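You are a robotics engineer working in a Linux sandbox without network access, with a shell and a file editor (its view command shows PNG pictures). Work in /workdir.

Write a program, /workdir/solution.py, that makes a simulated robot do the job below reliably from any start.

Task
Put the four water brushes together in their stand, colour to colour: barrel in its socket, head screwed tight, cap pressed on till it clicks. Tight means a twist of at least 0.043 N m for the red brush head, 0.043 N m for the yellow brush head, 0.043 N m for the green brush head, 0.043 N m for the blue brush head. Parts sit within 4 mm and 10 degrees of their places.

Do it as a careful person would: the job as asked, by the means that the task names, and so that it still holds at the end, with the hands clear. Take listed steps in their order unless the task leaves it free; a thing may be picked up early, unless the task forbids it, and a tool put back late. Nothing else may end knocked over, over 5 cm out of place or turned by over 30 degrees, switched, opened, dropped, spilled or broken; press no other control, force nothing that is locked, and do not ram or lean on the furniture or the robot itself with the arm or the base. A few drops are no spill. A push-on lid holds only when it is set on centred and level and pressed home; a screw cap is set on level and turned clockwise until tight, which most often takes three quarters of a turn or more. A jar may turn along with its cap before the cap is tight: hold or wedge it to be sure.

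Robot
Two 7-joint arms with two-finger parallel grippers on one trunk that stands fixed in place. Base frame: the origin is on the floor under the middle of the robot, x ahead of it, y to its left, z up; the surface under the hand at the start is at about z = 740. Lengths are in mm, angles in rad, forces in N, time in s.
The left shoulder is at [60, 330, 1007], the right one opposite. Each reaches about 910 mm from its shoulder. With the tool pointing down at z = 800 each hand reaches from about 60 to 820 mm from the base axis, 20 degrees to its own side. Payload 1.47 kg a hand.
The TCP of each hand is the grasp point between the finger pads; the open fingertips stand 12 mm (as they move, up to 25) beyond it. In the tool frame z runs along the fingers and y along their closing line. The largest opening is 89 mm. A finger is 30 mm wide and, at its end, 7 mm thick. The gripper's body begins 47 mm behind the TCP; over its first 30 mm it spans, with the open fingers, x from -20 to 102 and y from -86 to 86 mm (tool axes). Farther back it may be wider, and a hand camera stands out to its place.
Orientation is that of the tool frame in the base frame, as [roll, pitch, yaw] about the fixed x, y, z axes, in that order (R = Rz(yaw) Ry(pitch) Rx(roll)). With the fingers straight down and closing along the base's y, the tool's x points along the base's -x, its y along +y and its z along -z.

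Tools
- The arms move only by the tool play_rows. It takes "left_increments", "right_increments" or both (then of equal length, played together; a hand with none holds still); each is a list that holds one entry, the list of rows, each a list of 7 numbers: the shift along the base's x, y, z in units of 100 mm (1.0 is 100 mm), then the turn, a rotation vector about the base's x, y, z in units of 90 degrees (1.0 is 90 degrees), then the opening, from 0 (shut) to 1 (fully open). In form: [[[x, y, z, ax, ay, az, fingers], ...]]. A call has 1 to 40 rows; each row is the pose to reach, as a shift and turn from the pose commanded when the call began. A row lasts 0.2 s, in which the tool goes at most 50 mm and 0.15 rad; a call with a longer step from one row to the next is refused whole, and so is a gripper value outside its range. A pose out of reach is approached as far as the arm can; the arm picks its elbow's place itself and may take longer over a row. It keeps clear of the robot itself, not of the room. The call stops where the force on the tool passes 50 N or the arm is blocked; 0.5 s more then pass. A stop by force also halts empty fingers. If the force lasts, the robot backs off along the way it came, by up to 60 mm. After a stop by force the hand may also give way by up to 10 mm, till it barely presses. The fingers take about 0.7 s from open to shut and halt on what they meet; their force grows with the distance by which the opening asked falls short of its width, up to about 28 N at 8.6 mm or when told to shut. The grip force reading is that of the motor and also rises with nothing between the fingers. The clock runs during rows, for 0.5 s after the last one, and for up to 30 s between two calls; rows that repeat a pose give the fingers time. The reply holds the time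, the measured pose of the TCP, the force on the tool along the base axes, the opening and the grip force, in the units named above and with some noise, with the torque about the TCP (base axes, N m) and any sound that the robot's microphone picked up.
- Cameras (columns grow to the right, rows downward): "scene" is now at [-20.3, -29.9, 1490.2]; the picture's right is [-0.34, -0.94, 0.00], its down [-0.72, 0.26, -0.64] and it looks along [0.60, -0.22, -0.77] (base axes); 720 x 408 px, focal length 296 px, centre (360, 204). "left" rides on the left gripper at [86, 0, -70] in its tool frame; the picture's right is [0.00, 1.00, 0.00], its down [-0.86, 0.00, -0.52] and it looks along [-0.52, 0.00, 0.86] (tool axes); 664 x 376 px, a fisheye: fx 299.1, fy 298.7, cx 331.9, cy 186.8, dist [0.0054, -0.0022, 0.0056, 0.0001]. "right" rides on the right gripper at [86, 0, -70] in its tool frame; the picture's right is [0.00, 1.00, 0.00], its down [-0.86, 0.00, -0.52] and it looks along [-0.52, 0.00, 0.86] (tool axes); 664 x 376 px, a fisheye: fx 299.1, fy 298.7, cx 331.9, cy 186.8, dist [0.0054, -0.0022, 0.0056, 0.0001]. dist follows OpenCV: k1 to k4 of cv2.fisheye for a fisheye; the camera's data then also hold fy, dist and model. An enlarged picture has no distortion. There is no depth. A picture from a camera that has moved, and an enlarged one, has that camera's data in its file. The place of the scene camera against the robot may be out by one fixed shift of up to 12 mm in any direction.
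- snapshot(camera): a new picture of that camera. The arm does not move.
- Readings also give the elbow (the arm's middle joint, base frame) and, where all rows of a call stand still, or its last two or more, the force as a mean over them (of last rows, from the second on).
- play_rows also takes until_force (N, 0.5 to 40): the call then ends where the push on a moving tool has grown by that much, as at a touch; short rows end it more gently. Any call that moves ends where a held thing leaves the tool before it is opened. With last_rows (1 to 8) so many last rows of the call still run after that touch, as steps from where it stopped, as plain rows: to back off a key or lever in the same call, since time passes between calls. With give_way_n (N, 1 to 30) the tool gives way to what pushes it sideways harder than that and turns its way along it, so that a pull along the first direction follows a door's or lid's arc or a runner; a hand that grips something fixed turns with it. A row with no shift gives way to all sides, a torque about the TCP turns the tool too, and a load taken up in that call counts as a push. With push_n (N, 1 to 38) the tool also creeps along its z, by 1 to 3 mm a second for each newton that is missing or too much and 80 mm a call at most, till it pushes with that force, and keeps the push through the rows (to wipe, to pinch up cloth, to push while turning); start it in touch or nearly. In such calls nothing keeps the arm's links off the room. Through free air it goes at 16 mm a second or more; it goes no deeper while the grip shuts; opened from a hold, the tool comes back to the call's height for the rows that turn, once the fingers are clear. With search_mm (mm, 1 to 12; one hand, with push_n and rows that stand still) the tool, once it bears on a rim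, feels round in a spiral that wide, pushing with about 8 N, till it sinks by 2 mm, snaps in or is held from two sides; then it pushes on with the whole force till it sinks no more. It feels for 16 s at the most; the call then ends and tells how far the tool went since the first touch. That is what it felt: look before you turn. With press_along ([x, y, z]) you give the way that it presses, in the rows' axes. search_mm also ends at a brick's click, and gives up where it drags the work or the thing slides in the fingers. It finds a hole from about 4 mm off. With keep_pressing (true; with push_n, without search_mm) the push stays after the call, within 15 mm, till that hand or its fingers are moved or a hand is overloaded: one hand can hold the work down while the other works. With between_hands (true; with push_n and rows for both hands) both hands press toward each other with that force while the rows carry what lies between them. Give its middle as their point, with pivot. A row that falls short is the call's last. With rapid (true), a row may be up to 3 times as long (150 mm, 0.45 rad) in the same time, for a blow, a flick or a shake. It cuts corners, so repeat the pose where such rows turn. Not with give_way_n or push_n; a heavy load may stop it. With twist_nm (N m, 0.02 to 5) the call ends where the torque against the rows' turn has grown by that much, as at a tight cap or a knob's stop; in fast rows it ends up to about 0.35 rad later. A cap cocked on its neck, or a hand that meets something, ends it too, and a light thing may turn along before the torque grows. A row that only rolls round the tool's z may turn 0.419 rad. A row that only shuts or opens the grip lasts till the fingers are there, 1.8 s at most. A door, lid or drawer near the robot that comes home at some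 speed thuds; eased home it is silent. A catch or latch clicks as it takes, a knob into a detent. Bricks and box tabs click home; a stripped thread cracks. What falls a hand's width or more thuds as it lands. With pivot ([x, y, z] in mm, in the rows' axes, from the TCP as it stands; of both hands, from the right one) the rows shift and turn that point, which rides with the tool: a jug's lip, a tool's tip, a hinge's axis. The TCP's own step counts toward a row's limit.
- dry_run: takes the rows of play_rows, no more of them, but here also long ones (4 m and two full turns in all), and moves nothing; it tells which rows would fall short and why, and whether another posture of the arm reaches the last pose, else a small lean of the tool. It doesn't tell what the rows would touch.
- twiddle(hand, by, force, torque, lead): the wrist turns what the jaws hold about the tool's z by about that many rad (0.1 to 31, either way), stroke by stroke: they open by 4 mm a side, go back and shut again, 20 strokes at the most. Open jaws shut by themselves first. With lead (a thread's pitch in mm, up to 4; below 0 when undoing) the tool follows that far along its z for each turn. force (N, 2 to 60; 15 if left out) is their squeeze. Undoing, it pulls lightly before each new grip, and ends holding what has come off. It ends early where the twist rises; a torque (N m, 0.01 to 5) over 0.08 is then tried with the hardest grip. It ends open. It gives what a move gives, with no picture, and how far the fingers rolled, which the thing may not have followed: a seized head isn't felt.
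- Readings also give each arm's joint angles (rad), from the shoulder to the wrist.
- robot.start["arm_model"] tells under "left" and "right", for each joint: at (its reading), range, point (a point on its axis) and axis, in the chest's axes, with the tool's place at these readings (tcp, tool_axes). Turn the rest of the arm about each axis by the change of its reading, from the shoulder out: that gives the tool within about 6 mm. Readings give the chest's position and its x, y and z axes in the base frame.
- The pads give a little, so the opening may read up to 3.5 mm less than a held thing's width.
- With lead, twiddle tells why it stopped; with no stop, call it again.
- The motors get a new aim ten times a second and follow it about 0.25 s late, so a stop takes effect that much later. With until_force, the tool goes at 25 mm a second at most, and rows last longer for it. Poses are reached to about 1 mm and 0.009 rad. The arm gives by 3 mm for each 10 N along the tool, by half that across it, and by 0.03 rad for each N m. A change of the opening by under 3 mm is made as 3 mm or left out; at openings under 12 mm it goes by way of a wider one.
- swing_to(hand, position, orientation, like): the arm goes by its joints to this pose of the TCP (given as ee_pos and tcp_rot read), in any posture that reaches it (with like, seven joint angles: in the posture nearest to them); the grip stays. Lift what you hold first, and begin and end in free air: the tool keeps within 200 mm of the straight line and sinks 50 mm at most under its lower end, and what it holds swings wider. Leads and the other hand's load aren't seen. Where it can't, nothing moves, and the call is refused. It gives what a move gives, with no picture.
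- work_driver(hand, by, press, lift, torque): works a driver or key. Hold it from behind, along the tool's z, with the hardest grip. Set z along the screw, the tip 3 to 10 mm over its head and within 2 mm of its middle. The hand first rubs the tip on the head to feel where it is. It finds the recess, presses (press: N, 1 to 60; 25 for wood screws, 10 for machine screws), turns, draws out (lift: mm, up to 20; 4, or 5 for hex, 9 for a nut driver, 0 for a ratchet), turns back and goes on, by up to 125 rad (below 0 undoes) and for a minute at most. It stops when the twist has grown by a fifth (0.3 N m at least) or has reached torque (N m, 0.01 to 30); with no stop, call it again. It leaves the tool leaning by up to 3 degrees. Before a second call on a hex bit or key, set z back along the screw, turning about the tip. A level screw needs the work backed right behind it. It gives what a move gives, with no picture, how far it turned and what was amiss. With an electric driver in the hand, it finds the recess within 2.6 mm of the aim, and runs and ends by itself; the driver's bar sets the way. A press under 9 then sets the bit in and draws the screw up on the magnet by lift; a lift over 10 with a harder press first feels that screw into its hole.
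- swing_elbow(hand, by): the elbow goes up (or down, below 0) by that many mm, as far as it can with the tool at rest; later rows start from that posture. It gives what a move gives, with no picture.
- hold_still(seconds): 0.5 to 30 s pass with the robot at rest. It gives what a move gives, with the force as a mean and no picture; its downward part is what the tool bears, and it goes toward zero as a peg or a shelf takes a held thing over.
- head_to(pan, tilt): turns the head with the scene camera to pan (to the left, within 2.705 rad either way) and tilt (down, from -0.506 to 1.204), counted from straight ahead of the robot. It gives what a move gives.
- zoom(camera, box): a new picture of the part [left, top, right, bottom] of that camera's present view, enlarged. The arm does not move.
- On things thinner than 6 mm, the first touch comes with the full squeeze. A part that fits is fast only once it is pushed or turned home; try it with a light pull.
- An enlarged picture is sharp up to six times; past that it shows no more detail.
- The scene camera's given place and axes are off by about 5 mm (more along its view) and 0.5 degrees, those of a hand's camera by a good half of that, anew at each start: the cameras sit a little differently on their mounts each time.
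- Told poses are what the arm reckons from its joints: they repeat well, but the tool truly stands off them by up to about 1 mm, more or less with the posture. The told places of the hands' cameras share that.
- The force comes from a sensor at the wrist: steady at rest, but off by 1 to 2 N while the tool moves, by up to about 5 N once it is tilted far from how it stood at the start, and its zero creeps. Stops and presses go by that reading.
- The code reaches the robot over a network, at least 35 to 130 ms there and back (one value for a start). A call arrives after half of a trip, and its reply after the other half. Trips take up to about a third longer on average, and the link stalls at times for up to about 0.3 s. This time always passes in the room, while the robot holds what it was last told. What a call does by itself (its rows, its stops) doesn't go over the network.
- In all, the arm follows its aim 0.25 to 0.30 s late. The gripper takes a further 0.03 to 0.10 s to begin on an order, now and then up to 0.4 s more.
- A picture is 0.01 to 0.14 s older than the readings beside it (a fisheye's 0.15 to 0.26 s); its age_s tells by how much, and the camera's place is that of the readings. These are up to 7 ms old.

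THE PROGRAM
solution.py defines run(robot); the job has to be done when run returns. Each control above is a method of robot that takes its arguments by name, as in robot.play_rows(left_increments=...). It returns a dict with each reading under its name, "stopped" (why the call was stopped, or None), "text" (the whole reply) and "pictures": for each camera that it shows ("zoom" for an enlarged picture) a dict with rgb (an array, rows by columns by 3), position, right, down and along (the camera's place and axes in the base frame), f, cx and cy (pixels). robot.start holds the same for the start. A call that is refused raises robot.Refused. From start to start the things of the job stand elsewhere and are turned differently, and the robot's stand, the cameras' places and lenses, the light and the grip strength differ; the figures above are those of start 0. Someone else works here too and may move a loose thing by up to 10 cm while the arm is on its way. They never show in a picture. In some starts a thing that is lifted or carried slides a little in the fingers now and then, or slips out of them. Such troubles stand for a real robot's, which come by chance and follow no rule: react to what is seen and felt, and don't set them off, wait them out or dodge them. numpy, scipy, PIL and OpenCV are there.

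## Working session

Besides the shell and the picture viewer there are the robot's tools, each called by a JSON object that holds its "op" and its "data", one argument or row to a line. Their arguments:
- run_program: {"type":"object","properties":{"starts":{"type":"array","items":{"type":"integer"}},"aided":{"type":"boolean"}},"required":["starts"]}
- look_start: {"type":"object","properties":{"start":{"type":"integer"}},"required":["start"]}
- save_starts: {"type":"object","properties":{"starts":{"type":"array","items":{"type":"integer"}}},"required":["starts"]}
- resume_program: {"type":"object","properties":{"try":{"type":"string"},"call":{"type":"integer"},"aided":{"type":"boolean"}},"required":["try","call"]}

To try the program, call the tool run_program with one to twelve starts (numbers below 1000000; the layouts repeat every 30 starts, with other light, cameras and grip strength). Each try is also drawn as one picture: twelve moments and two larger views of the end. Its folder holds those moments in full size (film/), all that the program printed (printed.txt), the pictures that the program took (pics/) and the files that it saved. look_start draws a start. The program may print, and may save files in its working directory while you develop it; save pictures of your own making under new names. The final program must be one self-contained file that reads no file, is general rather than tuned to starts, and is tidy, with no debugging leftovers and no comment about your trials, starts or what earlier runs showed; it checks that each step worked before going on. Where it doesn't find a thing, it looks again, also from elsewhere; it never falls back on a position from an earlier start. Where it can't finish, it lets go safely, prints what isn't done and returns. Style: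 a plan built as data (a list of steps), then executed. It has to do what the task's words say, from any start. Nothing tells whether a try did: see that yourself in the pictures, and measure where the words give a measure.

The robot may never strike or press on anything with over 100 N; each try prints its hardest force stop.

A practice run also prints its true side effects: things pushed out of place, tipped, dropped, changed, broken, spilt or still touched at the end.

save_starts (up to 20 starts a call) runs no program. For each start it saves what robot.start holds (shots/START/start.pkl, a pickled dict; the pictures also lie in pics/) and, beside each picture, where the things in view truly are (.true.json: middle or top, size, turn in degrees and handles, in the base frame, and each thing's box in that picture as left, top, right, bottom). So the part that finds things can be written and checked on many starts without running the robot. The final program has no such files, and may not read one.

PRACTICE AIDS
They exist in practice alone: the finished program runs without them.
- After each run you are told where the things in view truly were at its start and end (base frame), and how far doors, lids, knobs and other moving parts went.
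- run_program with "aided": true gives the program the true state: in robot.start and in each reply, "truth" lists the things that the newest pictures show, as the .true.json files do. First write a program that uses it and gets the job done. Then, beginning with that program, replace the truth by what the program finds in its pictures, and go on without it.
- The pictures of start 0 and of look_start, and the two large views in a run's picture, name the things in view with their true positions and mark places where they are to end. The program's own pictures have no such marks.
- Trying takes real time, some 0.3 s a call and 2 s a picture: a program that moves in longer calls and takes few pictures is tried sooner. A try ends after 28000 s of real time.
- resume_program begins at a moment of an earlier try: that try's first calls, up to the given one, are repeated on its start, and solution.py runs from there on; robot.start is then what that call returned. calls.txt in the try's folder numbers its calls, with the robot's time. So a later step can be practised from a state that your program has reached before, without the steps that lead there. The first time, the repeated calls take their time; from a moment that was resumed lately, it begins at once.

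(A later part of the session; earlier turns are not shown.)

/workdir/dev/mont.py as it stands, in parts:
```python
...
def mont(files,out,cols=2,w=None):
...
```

```bash
cd /workdir; cat src/b_view.py; cat src/e_arm.py
```

```text
# ------------------------------------------------------------------ pictures

WOOD = np.array([200.0, 173.0, 137.0])  # the table's colour after balancing


def ramp(value, low, high):
    return np.clip((value - low) / (high - low), 0, 1)


def tints(rgb):
    """How much warmer (redder) and paler (bluer) than the table balanced colours are."""
    red, green, blue = np.moveaxis(rgb / WOOD + 0.02, -1, 0)
    return np.log(red / green), np.log(blue / green)


def likeness(rgb, look):
    """How much balanced colours look like a part's colour or a kind of surface, from 0 to 1."""
    red, green, blue = np.moveaxis(rgb, -1, 0) + 8
    if look == "red":
        return ramp(1 - np.maximum(green, blue) / red, 0.32, 0.52) * ramp(blue / green, 0.8, 0.95)
    if look == "yellow":
        return ramp(1 - blue / green, 0.3, 0.55) * ramp(green / red, 0.62, 0.72) * ramp(green / red, 1.2, 1.05)
    if look == "green":
        return ramp(1 - np.maximum(red, blue) / green, 0.03, 0.3)
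    if look == "blue":
        return ramp(1 - np.maximum(red, green) / blue, 0.12, 0.45)
    if look == "dark":
        return ramp(rgb.max(-1), 115, 60)
    warm, pale = tints(rgb)
    if look == "white":
        return ramp(pale, 0.04, 0.16) * ramp(pale, 0.5, 0.38) * ramp(np.abs(warm + 0.1), 0.2, 0.12) * ramp(red, 50, 70)
    if look == "board":
        return ramp(warm, 0.05, 0.13) * ramp(warm, 0.5, 0.4) * ramp(np.abs(pale + 0.08), 0.3, 0.2) * ramp(red, 45, 60)
    return ramp(np.abs(warm), 0.1, 0.06) * ramp(pale, 0.09, 0.05) * ramp(pale, -0.2, -0.14) * ramp(red, 55, 75)


class View:
    """A picture with its camera's place and lens."""

    def __init__(self, picture, gains=1.0, offset=(0, 0, 0)):
        self.rgb, self.gains = cv2.GaussianBlur(picture["rgb"], (0, 0), 0.6), gains
        self.axes = frame(picture["along"], picture["right"])
        self.eye = picture["position"] + self.axes @ offset
        self.focal = np.array([picture["f"], picture.get("fy", picture["f"])])
        self.centre = np.array([picture["cx"], picture["cy"]])
        self.bend = picture["dist"] if picture.get("model") == "fisheye" else None

    def pixels(self, points):
        """Columns and rows of points; far outside the picture for those that the lens can't see."""
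        local = (points - self.eye) @ self.axes
        aside, ahead = np.hypot(local[..., 0], local[..., 1]) + 1e-9, local[..., 2]
        angle = np.arctan2(aside, ahead)
        if self.bend is None:
            radius = aside / np.maximum(ahead, 1e-3)
        else:
            radius = angle * np.polyval([*self.bend[::-1], 1], angle ** 2)
        return np.where(angle[..., None] < 1.05, self.centre + self.focal * local[..., :2] * (radius / aside)[..., None], -1e3)

    def shows(self, points, rim=2):
        pixels = self.pixels(points)
        return np.all((pixels > rim) & (pixels < np.array(self.rgb.shape[1::-1]) - 1 - rim), -1)

    def colours(self, points):
        """Balanced colours seen at points (at least a row of them); black outside the picture."""
        pixels = self.pixels(points).astype(np.float32)
        seen = cv2.remap(self.rgb, pixels.reshape(-1, *pixels.shape[-2:]), None, cv2.INTER_LINEAR)
        return (seen * np.float32(self.gains)).reshape(points.shape)

    def grain(self, point):
        """The size of a pixel at a point."""
        return norm(point - self.eye) / self.focal[0]


def grid(xs, ys, z):
    return np.stack(np.meshgrid(xs, ys, [z], indexing="ij"), -1)[:, :, 0].astype(float)


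def colour_gains(view):
    """Gains that give the bare table its standard colour; most of what lies before the robot is table."""
    points = grid(np.arange(280, 680, 5), np.arange(-470, 120, 5), TABLE)
    seen = view.colours(points)[view.shows(points)]
    seen = seen[seen.max(1) > 0.6 * np.median(seen.max(1))] + 1
    ratios = np.log(seen / seen[:, 1:2])
    usual = np.median(ratios, 0)
    for width in (0.15, 0.08, 0.05):
        like = norm(ratios - usual) < width
        usual = np.median(ratios[like], 0)
    return WOOD / np.exp(usual) / np.percentile(seen[like, 1], 65)


def side_wall(view):
    """Where the table ends on the robot's right: the wall there is paler than the wood."""
    ys = np.arange(-380.0, -780.0, -1.0)
    colours = view.colours(grid(np.arange(300, 700, 3), ys, TABLE))
    pale = np.ma.median(np.ma.masked_where(colours.max(-1) < 50, tints(colours)[1]), 0).filled(0)
    steps = np.convolve(pale, np.r_[np.ones(30), -np.ones(30)] / 30, "valid")
    return ys[np.argmax(steps) + 30] if steps.max() > 0.04 else ys[-1]


# -------------------------------------------------------------------- motion

class Dropped(Trouble):
    """The part has left the fingers."""


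class Arm:
    """One arm with its gripper and camera; its moves are checked against the bench."""

    def __init__(self, robot, side, bench):
        self.robot, self.side, self.bench = robot, side, bench
        self.other = None
        self.load, self.grip = None, None  # the part held, and its pose in the tool frame
        self.gains, self.offset = 1.0, np.zeros(3)
        self.random = np.random.default_rng(0)
        self.read(robot.start)
        self.aim, self.opening = self.tool, self.width

    def read(self, reply):
        def reading(name):
            return np.array(reply[f"{self.side}_{name}"])
        self.q = reading("joint angles") * SIGNS[self.side]
        self.tool = pose(reading("ee_pos"), Rotation.from_euler("xyz", reading("tcp_rot")).as_matrix())
        self.width, self.force = float(reading("gripper_width")), reading("contact_force")

    def call(self, control, **arguments):
        reply = getattr(self.robot, control)(**arguments)
        self.read(reply)
        if self.load and (self.width < 7 or "left the tool" in (reply["stopped"] or "")):
            part, self.load, self.aim = self.load, None, self.tool
            part.lose(self.tool @ self.grip)
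            raise Dropped(f"the {part} slipped out of the fingers")
        return reply

    # The camera

    def snapshot(self):
        return View(self.robot.snapshot(camera=self.side)["pictures"][self.side], self.gains, self.offset)

    def zoom(self, point, size):
        """An enlarged picture that is `size` across at a point."""
        lens, camera = self.robot.start["pictures"][self.side], self.tool @ CAMERA
        local = (point - camera[:3, 3]) @ camera[:3, :3]
        middle = np.array([lens["cx"], lens["cy"]]) + lens["f"] * angle_between(local, UP) * unit(local[:2])
        half = np.clip(lens["f"] * size / 2 / norm(local), 40, 186)
        middle = np.clip(middle, half, np.array(lens["rgb"].shape[1::-1]) - half)
        box = [int(edge) for edge in (*(middle - half), *(middle + half))]
        return View(self.robot.zoom(camera=self.side, box=box)["pictures"]["zoom"], self.gains, self.offset)

    # What is in the way

    def balls(self):
        hand = hand_balls(min(self.width, FULL_OPENING))
        return np.concatenate([hand, self.load.balls(self.grip)]) if self.load else hand

    def obstacles(self, *without):
        return self.bench.blocks(self.load, *without) + self.other.as_blocks()

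    def as_blocks(self, q=None):
        hand = np.array([(0, 0, -10, 65), (0, 0, -80, 85), (85, 0, -85, 45)])
        middles, radii = arm_balls(self.side, (self.q if q is None else q)[None], hand)
        return [Block(pose(middle), np.zeros(3), radius + 15) for middle, radius in zip(middles[0], radii)]

    def strain(self, q, blocks):
        """A cost for each posture: it rises near obstacles and joint limits, and is inf at them."""
        cost = np.full(len(q), np.inf)
        able = np.flatnonzero(joint_room(q) > 0.16)
        if len(able):
            room = clearance(*arm_balls(self.side, q[able]), blocks).min(1)
            tight = np.maximum(0, 0.55 - joint_room(q[able]))
            cost[able] = np.where(room > 0, np.maximum(0, 1 - room / 30) ** 2 * 4 + tight ** 2 * 20, np.inf)
        return cost

    def reach(self, poses, blocks):
        """Postures for the first pose from which the tool can go straight through the others, and their costs."""
        first = q = postures(self.side, poses[0])
        cost = self.strain(q, blocks)
        for target in poses[1:]:
            able = np.isfinite(cost)
            if not able.any():
                break
            first, before = first[able], q[able]
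            q = follow(self.side, before, target)
            cost = np.maximum(cost[able], self.strain(q, blocks)) + np.nan_to_num(norm(q - before)) ** 2 / 2
        able = np.isfinite(cost)
        return first[able], cost[able]

    def route(self, goal, blocks, tries):
        """Postures joined by free joint lines from here to the goal, grown as two random trees; or None."""
        balls = self.balls()
        ends = clearance(*arm_balls(self.side, np.array([self.q, goal]), balls), blocks)
        needed = np.minimum(ends.min(0) - 2, 14)
        tcps = tool_pose(self.side, np.array([self.q, goal]))[:, :3, 3]
        low, high = ([230, -900, 0], [1000, 350, 1100]) if self.load else ([60, -900, 0], [1000, 600, 1400])
        low, high = np.minimum(low, tcps.min(0) - 20), np.maximum(high, tcps.max(0) + 20)

        def free(start, end):
            line = joint_line(start, end)
            tcp = tool_pose(self.side, line)[:, :3, 3]
            return np.all((low < tcp) & (tcp < high)) and all(
                np.all(clearance(*arm_balls(self.side, line[some], balls), blocks) > needed)
                for some in (slice(None, None, 6), slice(None)))

        if free(self.q, goal):
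            return [goal]
        trees = [[self.q]], [[goal]]
        for attempt in range(tries):
            spread = 0.25 + attempt / tries
            wish = self.q + (goal - self.q) * self.random.uniform(-0.1, 1.1) + self.random.normal(0, spread, 7)
            grown, facing = trees[attempt % 2], trees[1 - attempt % 2]
            branch = min(grown, key=lambda path: norm((path[-1] - wish) * LEVERS))
            wish = branch[-1] + (wish - branch[-1]) * min(1, 0.8 / norm(wish - branch[-1]))
            if joint_room(wish) < 0.16 or not free(branch[-1], wish):
                continue
            grown.append(branch + [wish])
            for partner in sorted(facing, key=lambda path: norm((path[-1] - wish) * LEVERS))[:2]:
                if free(wish, partner[-1]):
                    path = (grown[-1] + partner[::-1])[::-1 if attempt % 2 else 1]
                    short, at = [], 0
                    while at < len(path) - 1:
                        at = next(i for i in range(len(path) - 1, at, -1) if i == at + 1 or free(path[at], path[i]))
                        short.append(path[at])
                    return short
        return None

    # Moves

    def swing(self, goal):
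        """Go along the joint line to a posture, in pieces that the robot takes as they are."""
        for _ in range(12):
            line = joint_line(self.q, goal)
            tcp = tool_pose(self.side, line)[:, :3, 3]
            end = len(line) - 1
            while end > 1 and (np.abs(line[end] - self.q).max() > 1.9
                               or norm(tcp[:end + 1] - np.linspace(tcp[0], tcp[end], end + 1)).max() > 130
                               or tcp[:end + 1, 2].min() < min(tcp[0, 2], tcp[end, 2]) - 30):
                end = max(1, int(end * 0.7))
            target = tool_pose(self.side, line[end])
            reply = self.call("swing_to", hand=self.side, position=target[:3, 3].tolist(),
                              orientation=roll_pitch_yaw(target), like=(line[end] * SIGNS[self.side]).tolist())
            self.aim = self.tool if reply["stopped"] else target
            if reply["stopped"]:
                raise Trouble(f"the {self.side} arm was stopped on its way")
            if np.abs(self.q - line[end]).max() > 0.5:
                return False
            if end == len(line) - 1:
                return True
        return False

    def travel(self, goals, costs=0.0):
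        """Go to one of several postures, preferring near and easy ones."""
        blocks = self.obstacles()
        choice = []
        for q in goals[np.argsort(costs + norm((goals - self.q) * LEVERS) / 700)]:
            if len(choice) < 6 and all(norm(q - taken) > 0.45 for taken in choice):
                choice.append(q)
        for goal, tries in [(q, 0) for q in choice[:2]] + [(q, count) for count in (80, 500) for q in choice]:
            path = self.route(goal, blocks, tries)
            try:
                if path and all(self.swing(q) for q in path):
                    return
            except self.robot.Refused:
                continue
        raise Trouble(f"no free way for the {self.side} arm")

    def glide(self, target, step=20.0, rest=1, **options):
        """Move the tool in a straight line; returns the robot's reply."""
        shift, spin = target[:3, 3] - self.aim[:3, 3], turn_between(self.aim, target)
        count = int(np.clip(np.ceil(max(norm(shift) / step, norm(spin) / 0.12)), 1, 40 - rest))
        rows = [[*map(float, np.r_[shift / 100, spin / (np.pi / 2)] * min(1, row / count)),
                 float(min(1, self.opening / FULL_OPENING))] for row in range(1, count + rest + 1)]
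        reply = self.call("play_rows", **{f"{self.side}_increments": [rows]}, **options)
        arrived = not reply["stopped"] and "out of reach" not in reply["text"]
        self.aim = target if arrived else self.tool
        return reply

    def set_opening(self, opening):
        self.opening = opening
        self.glide(self.aim, rest=2)

    def park(self):
        rest = np.array([-0.25, -0.85, 0.25, 2.3, 0.0, 1.5, 0.0])
        if norm(self.tool[:3, 3] - tool_pose(self.side, rest)[:3, 3]) > 30:
            self.travel(*self.reach_rest(rest))

    def reach_rest(self, rest):
        goals = np.tile(rest, (3, 1))
        goals[:, 6] = np.clip(self.q[6], -2.3, 2.3), 0, -np.sign(self.q[6]) * 1.5
        return goals, 0.0
```

```bash
cd /workdir; cat dev/collect.py; cat dev/truth.py; cat dev/mont.py; ls runs | tail -30
```

```text
class B0:
    def __init__(s,wall):
        I=np.eye(4)
        s.b=[block(I,[700,wall+700,TABLE-300],[620,700,300]),block(I,[600,wall+700,TABLE],[450,700,60]),block(I,[400,wall-500,1000],[1500,500,1000]),
             block(I,[-80,0,900],[0,0,650],70),block(I,[60,330,700],[0,0,170],62),block(I,[60,-330,700],[0,0,170],62)]
    def card(s,x):
        s.b.append(block(pose([x,0,TABLE],about(1,np.radians(35))),[200,0,150],[200,900,400]))
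    def blocks(s,*w): return list(s.b)
def eye_pose(eye,target,roll):
    return pose(eye,frame(target-eye,heading(roll)))@np.linalg.inv(CAMERA)
def go_look(a,eye,target,rolls):
    bl=a.obstacles(); Q=[];C=[]
    for r in rolls:
        T=eye_pose(eye,target,r)
        hb=a.balls()
        if clearance(apply(T,hb[:,:3]),hb[:,3],bl).min()<12: continue
        q,c=a.reach([T],bl); Q.append(q); C.append(c)
    if not Q or not sum(map(len,Q)): return False
    a.travel(np.concatenate(Q),np.concatenate(C)); return True
def run(robot):
    import pickle,time
    P=robot.start['pictures']; g={h:colour_gains(View(P[h])) for h in('left','right')}
    wall=side_wall(View(P['right'],g['right'])); b=B0(wall); print(wall)
    T={t['name']:t for t in robot.start['truth']}
    dx=T['stamp frame']['centre'][0]-555 if 'stamp frame' in T else 50
    b.card(780+dx)
    A={h:Arm(robot,h,b) for h in g}; A['left'].other=A['right']; A['right'].other=A['left']
    log=[]
    def keep(tag,a,r,name):
        log.append(dict(tag=tag,side=a.side,tool=a.tool,q=a.q,width=a.width,pic=r['pictures'][name]))
        for t in r['truth']: T[t['name']]=t
    class Spy:
        Refused=robot.Refused; start=robot.start
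        def __getattr__(s,n):
            def f(**k):
                t=time.time()
                try: r=getattr(robot,n)(**k)
                except robot.Refused as e: print('REFUSED',n,e); raise
                if n in('zoom','snapshot'): keep(Spy.tag,A[k['camera']],r,'zoom' if n=='zoom' else k['camera'])
                elif n=='swing_to':
                    pass
                return r
            return f
    for a in A.values(): a.robot=Spy()
    A['right'].park()
    for h,spots in(('left',[(400,60),(640,30)]),('right',[(400,-190),(650,-200),(650,max(-430,wall+130)),(400,max(-430,wall+130))])):
        a=A[h]; a.other.park()
        for i,(x,y) in enumerate(spots):
            e=np.array([x+dx,y,1090.]); ok=go_look(a,e,e-UP,np.radians([-90,-60,-120])); Spy.tag='survey'; a.snapshot()
            if i==0: Spy.tag='fingers'; a.zoom(apply(a.tool,[0,0,5]),135)
        parts=[t for n,t in T.items() if ('head' in n or 'cap' in n or n=='green brush barrel') and (t['centre'][1]>-90)==(h=='left')]
        for t in sorted(parts,key=lambda t:t['centre'][0]):
            c=np.array(t['centre']); Spy.tag=t['name']; n=0
            az0=np.arctan2(*(SHOULDER[h]-c)[1::-1])
            for az in(1.2,-1.2,0.5,-0.5,0):
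                e=c+210*unit(UP+0.36*heading(az0+az))
                if n<2 and go_look(a,e,c,az0+np.radians([90,45,135,0,180])): a.zoom(c+np.random.normal(0,3,3),150 if 'barrel' in t['name'] else 100); n+=1
    for l in log: l['pic']['rgb']=cv2.imencode('.jpg',l['pic']['rgb'],[1,97,cv2.IMWRITE_JPEG_SAMPLING_FACTOR,cv2.IMWRITE_JPEG_SAMPLING_FACTOR_444])[1]
    pickle.dump(dict(log=log,truth=T,start={h:P[h] for h in g}),open('data.pkl','wb'))
import json,glob,pickle
def truth(s):
    T={}
    for c in ['scene','right','left']:
        d=json.load(open(f'/workdir/shots/{s}/pics/000_{c}.true.json'))
        for t in d['things']:
            T.setdefault(t['name'],t)
    return T
def start(s):
    return pickle.load(open(f'/workdir/shots/{s}/start.pkl','rb'))
if __name__=='__main__':
    for s in range(30):
        T=truth(s); d=start(s)
        print('---',s,d['left_ee_pos'],d['right_ee_pos'],d['chest position'])
        print('  '+' | '.join(f"{n.replace('brush ','')} {[int(v) for v in t['centre']]} y{t['yaw']:.0f} t{t['tilt']}" for n,t in T.items() if 'stamp' not in n and 'thumb' not in n and ('brush' in n or 'board' in n)))
import sys,cv2,numpy as np
def mont(files,out,cols=2,w=None):
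    ims=[cv2.imread(f) if isinstance(f,str) else f for f in files]
    if w: ims=[cv2.resize(i,(w,int(i.shape[0]*w/i.shape[1])),interpolation=cv2.INTER_AREA) for i in ims]
    W=max(i.shape[1] for i in ims)
    rows=[]
    for k in range(0,len(ims),cols):
        r=ims[k:k+cols]; H=max(i.shape[0] for i in r)
        row=np.zeros((H,W*cols,3),np.uint8)
        for j,i in enumerate(r): row[:i.shape[0],j*W:j*W+i.shape[1]]=i
        rows.append(row)
    cv2.imwrite(out,np.vstack(rows))
if __name__=='__main__':
    mont(sys.argv[4:],sys.argv[1],int(sys.argv[2]),int(sys.argv[3]) or None)
002_start1
004_start0
005_start0
006_start0
007_start0
008_start0
009_start0
010_start0
011_start0
012_start0
013_start0
014_start0
015_start0
016_start0
017_start0
018_start0
019_start0
020_start0
021_start0
022_start0
023_start12
023_start16
023_start18
023_start20
023_start26
023_start4
023_start8
023_start9
```

```bash
cd /workdir; cat > dev/data.py <<'EOF'
import pickle,cv2,glob,re,numpy as np
def load(s):
    f=glob.glob(f'/workdir/runs/02[23]_start{s}/data.pkl')[0]
    d=pickle.load(open(f,'rb'))
    for l in d['log']: l['pic']['rgb']=cv2.imdecode(l['pic']['rgb'],1)
    return d
STARTS=[0,4,8,9,12,16,18,20,26]
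EOF
python3 - <<'EOF'
import sys; sys.path.insert(0,'/workdir/dev')
from data import *; from mont import mont
d=load(4)
print([(l['tag'],l['side'],l['pic']['rgb'].shape[:2]) for l in d['log']])
print(d['log'][0]['pic'].keys(), {k:v for k,v in d['log'][1]['pic'].items() if k!='rgb'})
mont([l['pic']['rgb'][...,::-1] for l in d['log'] if l['tag']=='survey'],'/workdir/pics/m1.png',2,664)
mont([l['pic']['rgb'][...,::-1] for l in d['log'] if l['tag']!='survey'],'/workdir/pics/m2.png',5,330)
for n,t in d['truth'].items(): print(n,{k:v for k,v in t.items() if k in('centre','size','yaw','tilt')})
EOF
```

```text
[('survey', 'left', (376, 664)), ('fingers', 'left', (664, 664)), ('survey', 'left', (376, 664)), ('yellow brush cap', 'left', (664, 664)), ('yellow brush cap', 'left', (664, 664)), ('survey', 'right', (376, 664)), ('fingers', 'right', (664, 664)), ('survey', 'right', (376, 664)), ('survey', 'right', (376, 664)), ('survey', 'right', (376, 664)), ('green brush barrel', 'right', (664, 664)), ('green brush barrel', 'right', (664, 664)), ('red brush cap', 'right', (664, 664)), ('red brush cap', 'right', (664, 664)), ('blue brush head', 'right', (664, 664)), ('blue brush head', 'right', (664, 664)), ('red brush head', 'right', (664, 664)), ('red brush head', 'right', (664, 664)), ('green brush cap', 'right', (664, 664)), ('green brush cap', 'right', (664, 664)), ('yellow brush head', 'right', (664, 664)), ('yellow brush head', 'right', (664, 664)), ('green brush head', 'right', (664, 664)), ('green brush head', 'right', (664, 664)), ('blue brush cap', 'right', (664, 664)), ('blue brush cap', 'right', (664, 664))]
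dict_keys(['position', 'right', 'down', 'along', 'f', 'cx', 'cy', 'fy', 'dist', 'model', 'age_s', 'rgb']) {'position': array([ 400.9,   60. , 1091.2]), 'right': array([ 0.4972, -0.8676, -0.0012]), 'down': array([-0.8676, -0.4972,  0.0035]), 'along': array([-3.6e-03, -6.0e-04, -1.0e+00]), 'f': 416.8, 'cx': 334.1, 'cy': 302.0, 'age_s': 0.219}
brush stand {'centre': [555.0, -167.0, 760.0], 'size': [230.0, 72.0, 40.0], 'yaw': -90.0, 'tilt': 0}
red brush barrel {'centre': [421.0, -479.0, 764.0], 'size': [20.0, 14.0, 103.0], 'yaw': -121.0, 'tilt': 90}
yellow brush barrel {'centre': [475.0, -390.0, 764.0], 'size': [20.0, 14.0, 103.0], 'yaw': -121.0, 'tilt': 90}
green brush barrel {'centre': [395.0, -524.0, 764.0], 'size': [20.0, 14.0, 103.0], 'yaw': -121.0, 'tilt': 90}
blue brush barrel {'centre': [448.0, -435.0, 764.0], 'size': [20.0, 14.0, 103.0], 'yaw': -121.0, 'tilt': 90}
red brush head {'centre': [483.0, -154.0, 748.0], 'size': [17.0, 17.0, 49.0], 'yaw': 149.0, 'tilt': 93}
red brush cap {'centre': [438.0, -254.0, 747.0], 'size': [15.0, 15.0, 44.0], 'yaw': -115.0, 'tilt': 90}
yellow brush head {'centre': [641.0, -404.0, 751.0], 'size': [17.0, 17.0, 49.0], 'yaw': -78.0, 'tilt': 82}
yellow brush cap {'centre': [621.0, -54.0, 748.0], 'size': [15.0, 15.0, 44.0], 'yaw': 66.0, 'tilt': 90}
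green brush head {'centre': [678.0, -203.0, 755.0], 'size': [17.0, 17.0, 49.0], 'yaw': 123.0, 'tilt': 103}
green brush cap {'centre': [622.0, -262.0, 748.0], 'size': [15.0, 15.0, 44.0], 'yaw': 43.0, 'tilt': 90}
blue brush head {'centre': [470.0, -284.0, 748.0], 'size': [17.0, 17.0, 49.0], 'yaw': -84.0, 'tilt': 93}
blue brush cap {'centre': [753.0, -119.0, 748.0], 'size': [15.0, 15.0, 44.0], 'yaw': 86.0, 'tilt': 90}
barrel board {'centre': [434.0, -456.0, 748.0], 'size': [220.0, 130.0, 17.0], 'yaw': -121.0, 'tilt': 0}
peg board {'centre': [685.0, -297.0, 749.0], 'size': [390.0, 70.0, 18.0], 'yaw': -90.0, 'tilt': 0}
stamp frame {'centre': [555.0, 173.0, 774.0], 'size': [210.0, 44.0, 43.0], 'yaw': -90.0, 'tilt': 0}
thumb nut {'centre': [680.0, 153.0, 756.0], 'size': [24.0, 24.0, 14.0], 'yaw': 90.0, 'tilt': 0}
red letter peg {'centre': [507.0, 453.0, 762.0], 'size': [16.0, 22.0, 33.0], 'yaw': -90.0, 'tilt': 0}
water brush leaflet {'centre': [873.0, -227.0, 873.0], 'size': [420.0, 193.0, 265.0], 'yaw': -90.0, 'tilt': 0}
```

View /workdir/pics/m1.png

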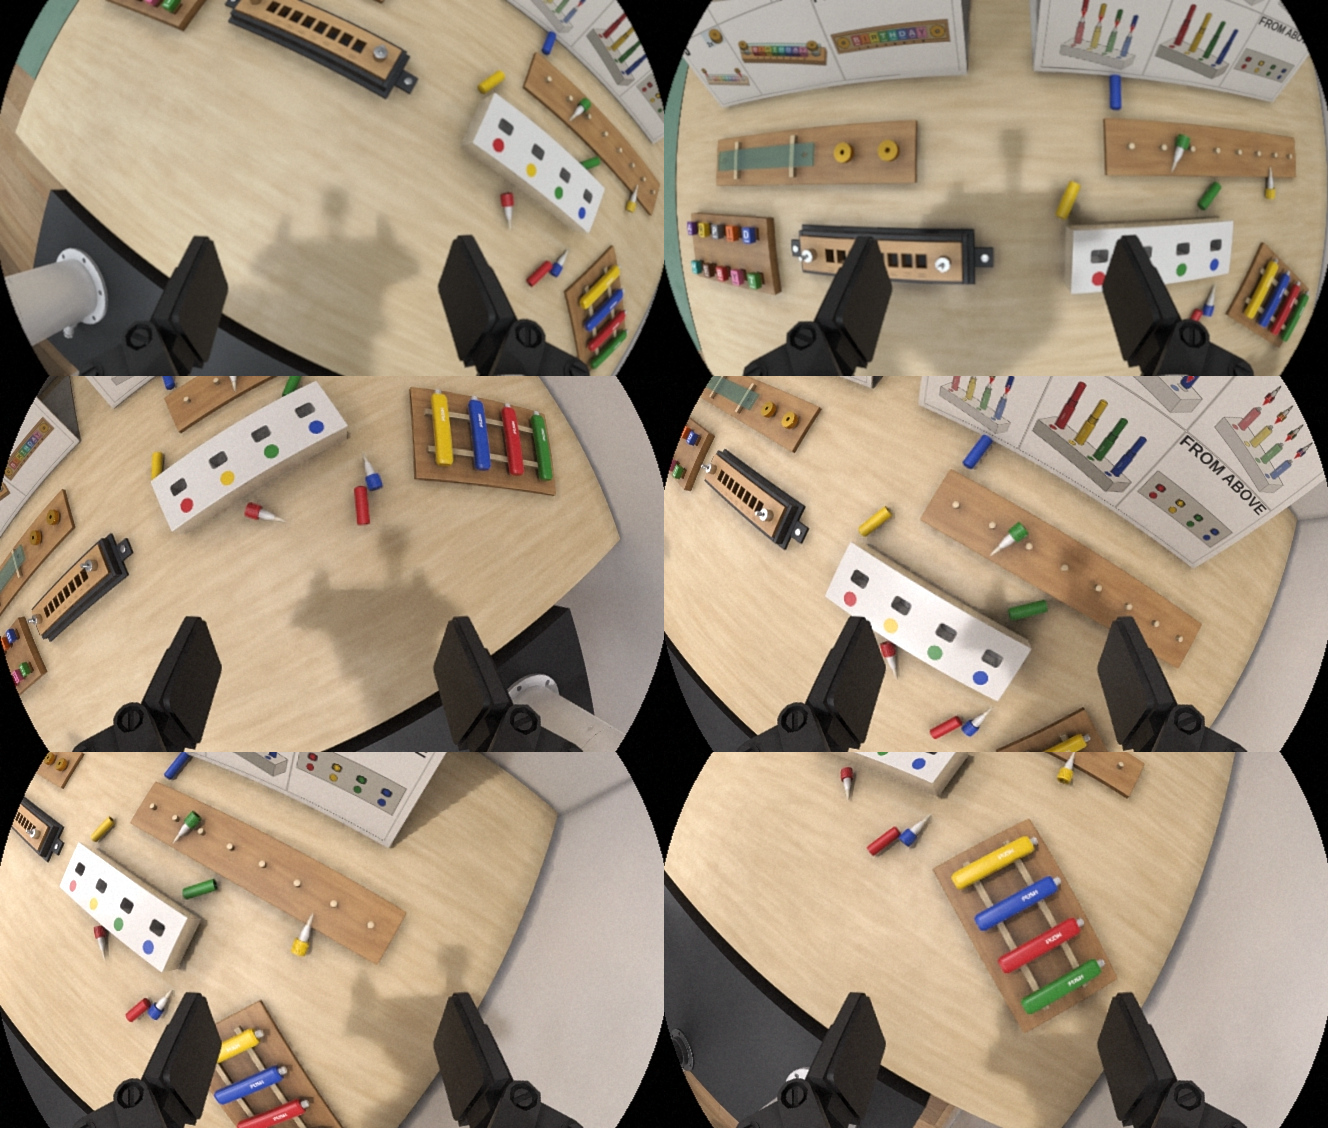

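View /workdir/pics/m2.png

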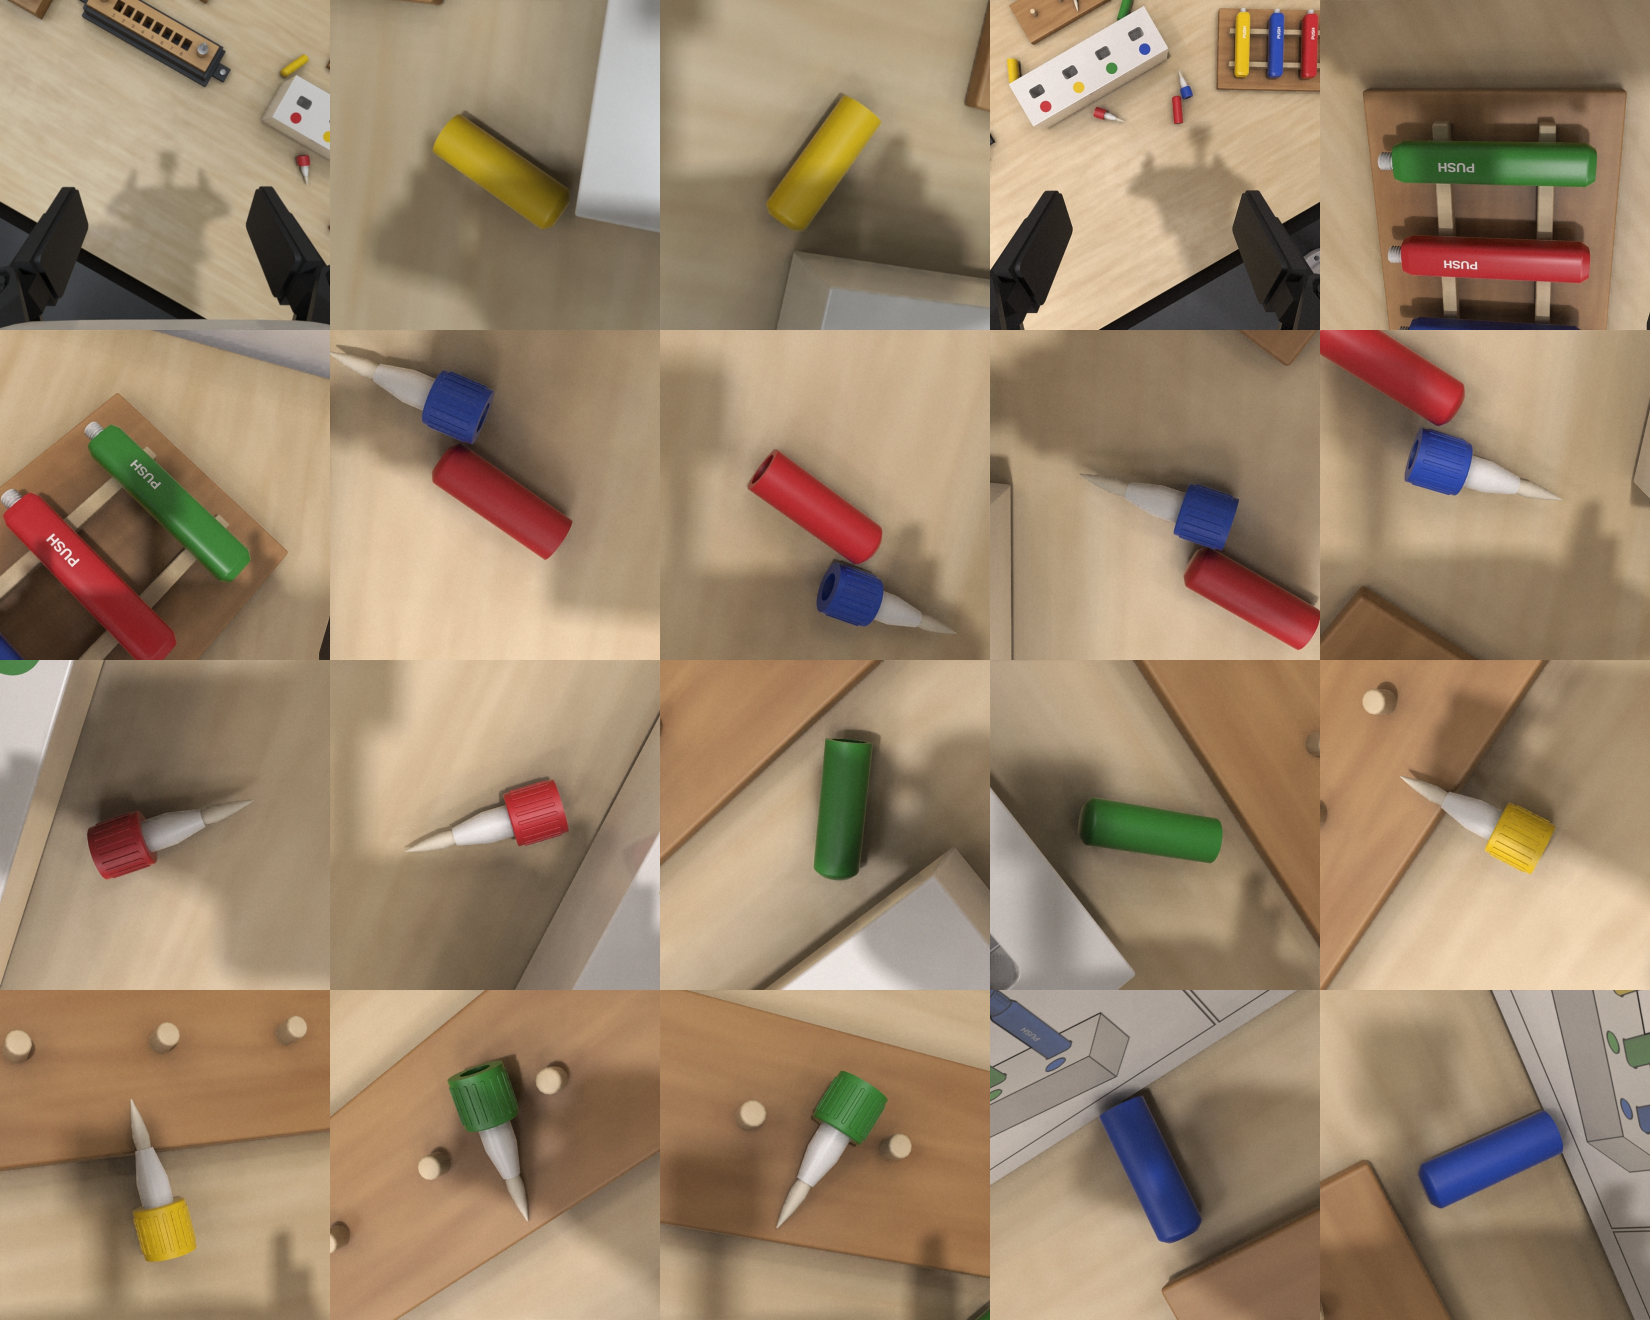

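```bash
cd /workdir; python3 - <<'EOF'
import sys; sys.path.insert(0,'/workdir/dev')
from data import *; from mont import mont
ims=[]
for s in (4,8,12):
    d=load(s)
    f=[l for l in d['log'] if l['tag']=='fingers'][1]['pic']['rgb']
    g=(255*(f/255.)**0.5).astype(np.uint8)
    ims.append(cv2.resize(g[360:660,0:300,::-1],None,fx=2.2,fy=2.2,interpolation=cv2.INTER_CUBIC))
for s in (4,8,12):
    d=load(s)
    ims.append([l for l in d['log'] if 'barrel' in l['tag']][1]['pic']['rgb'][...,::-1])
mont(ims,'/workdir/pics/m1.png',3,560)
EOF
```

```text
(no output)
```

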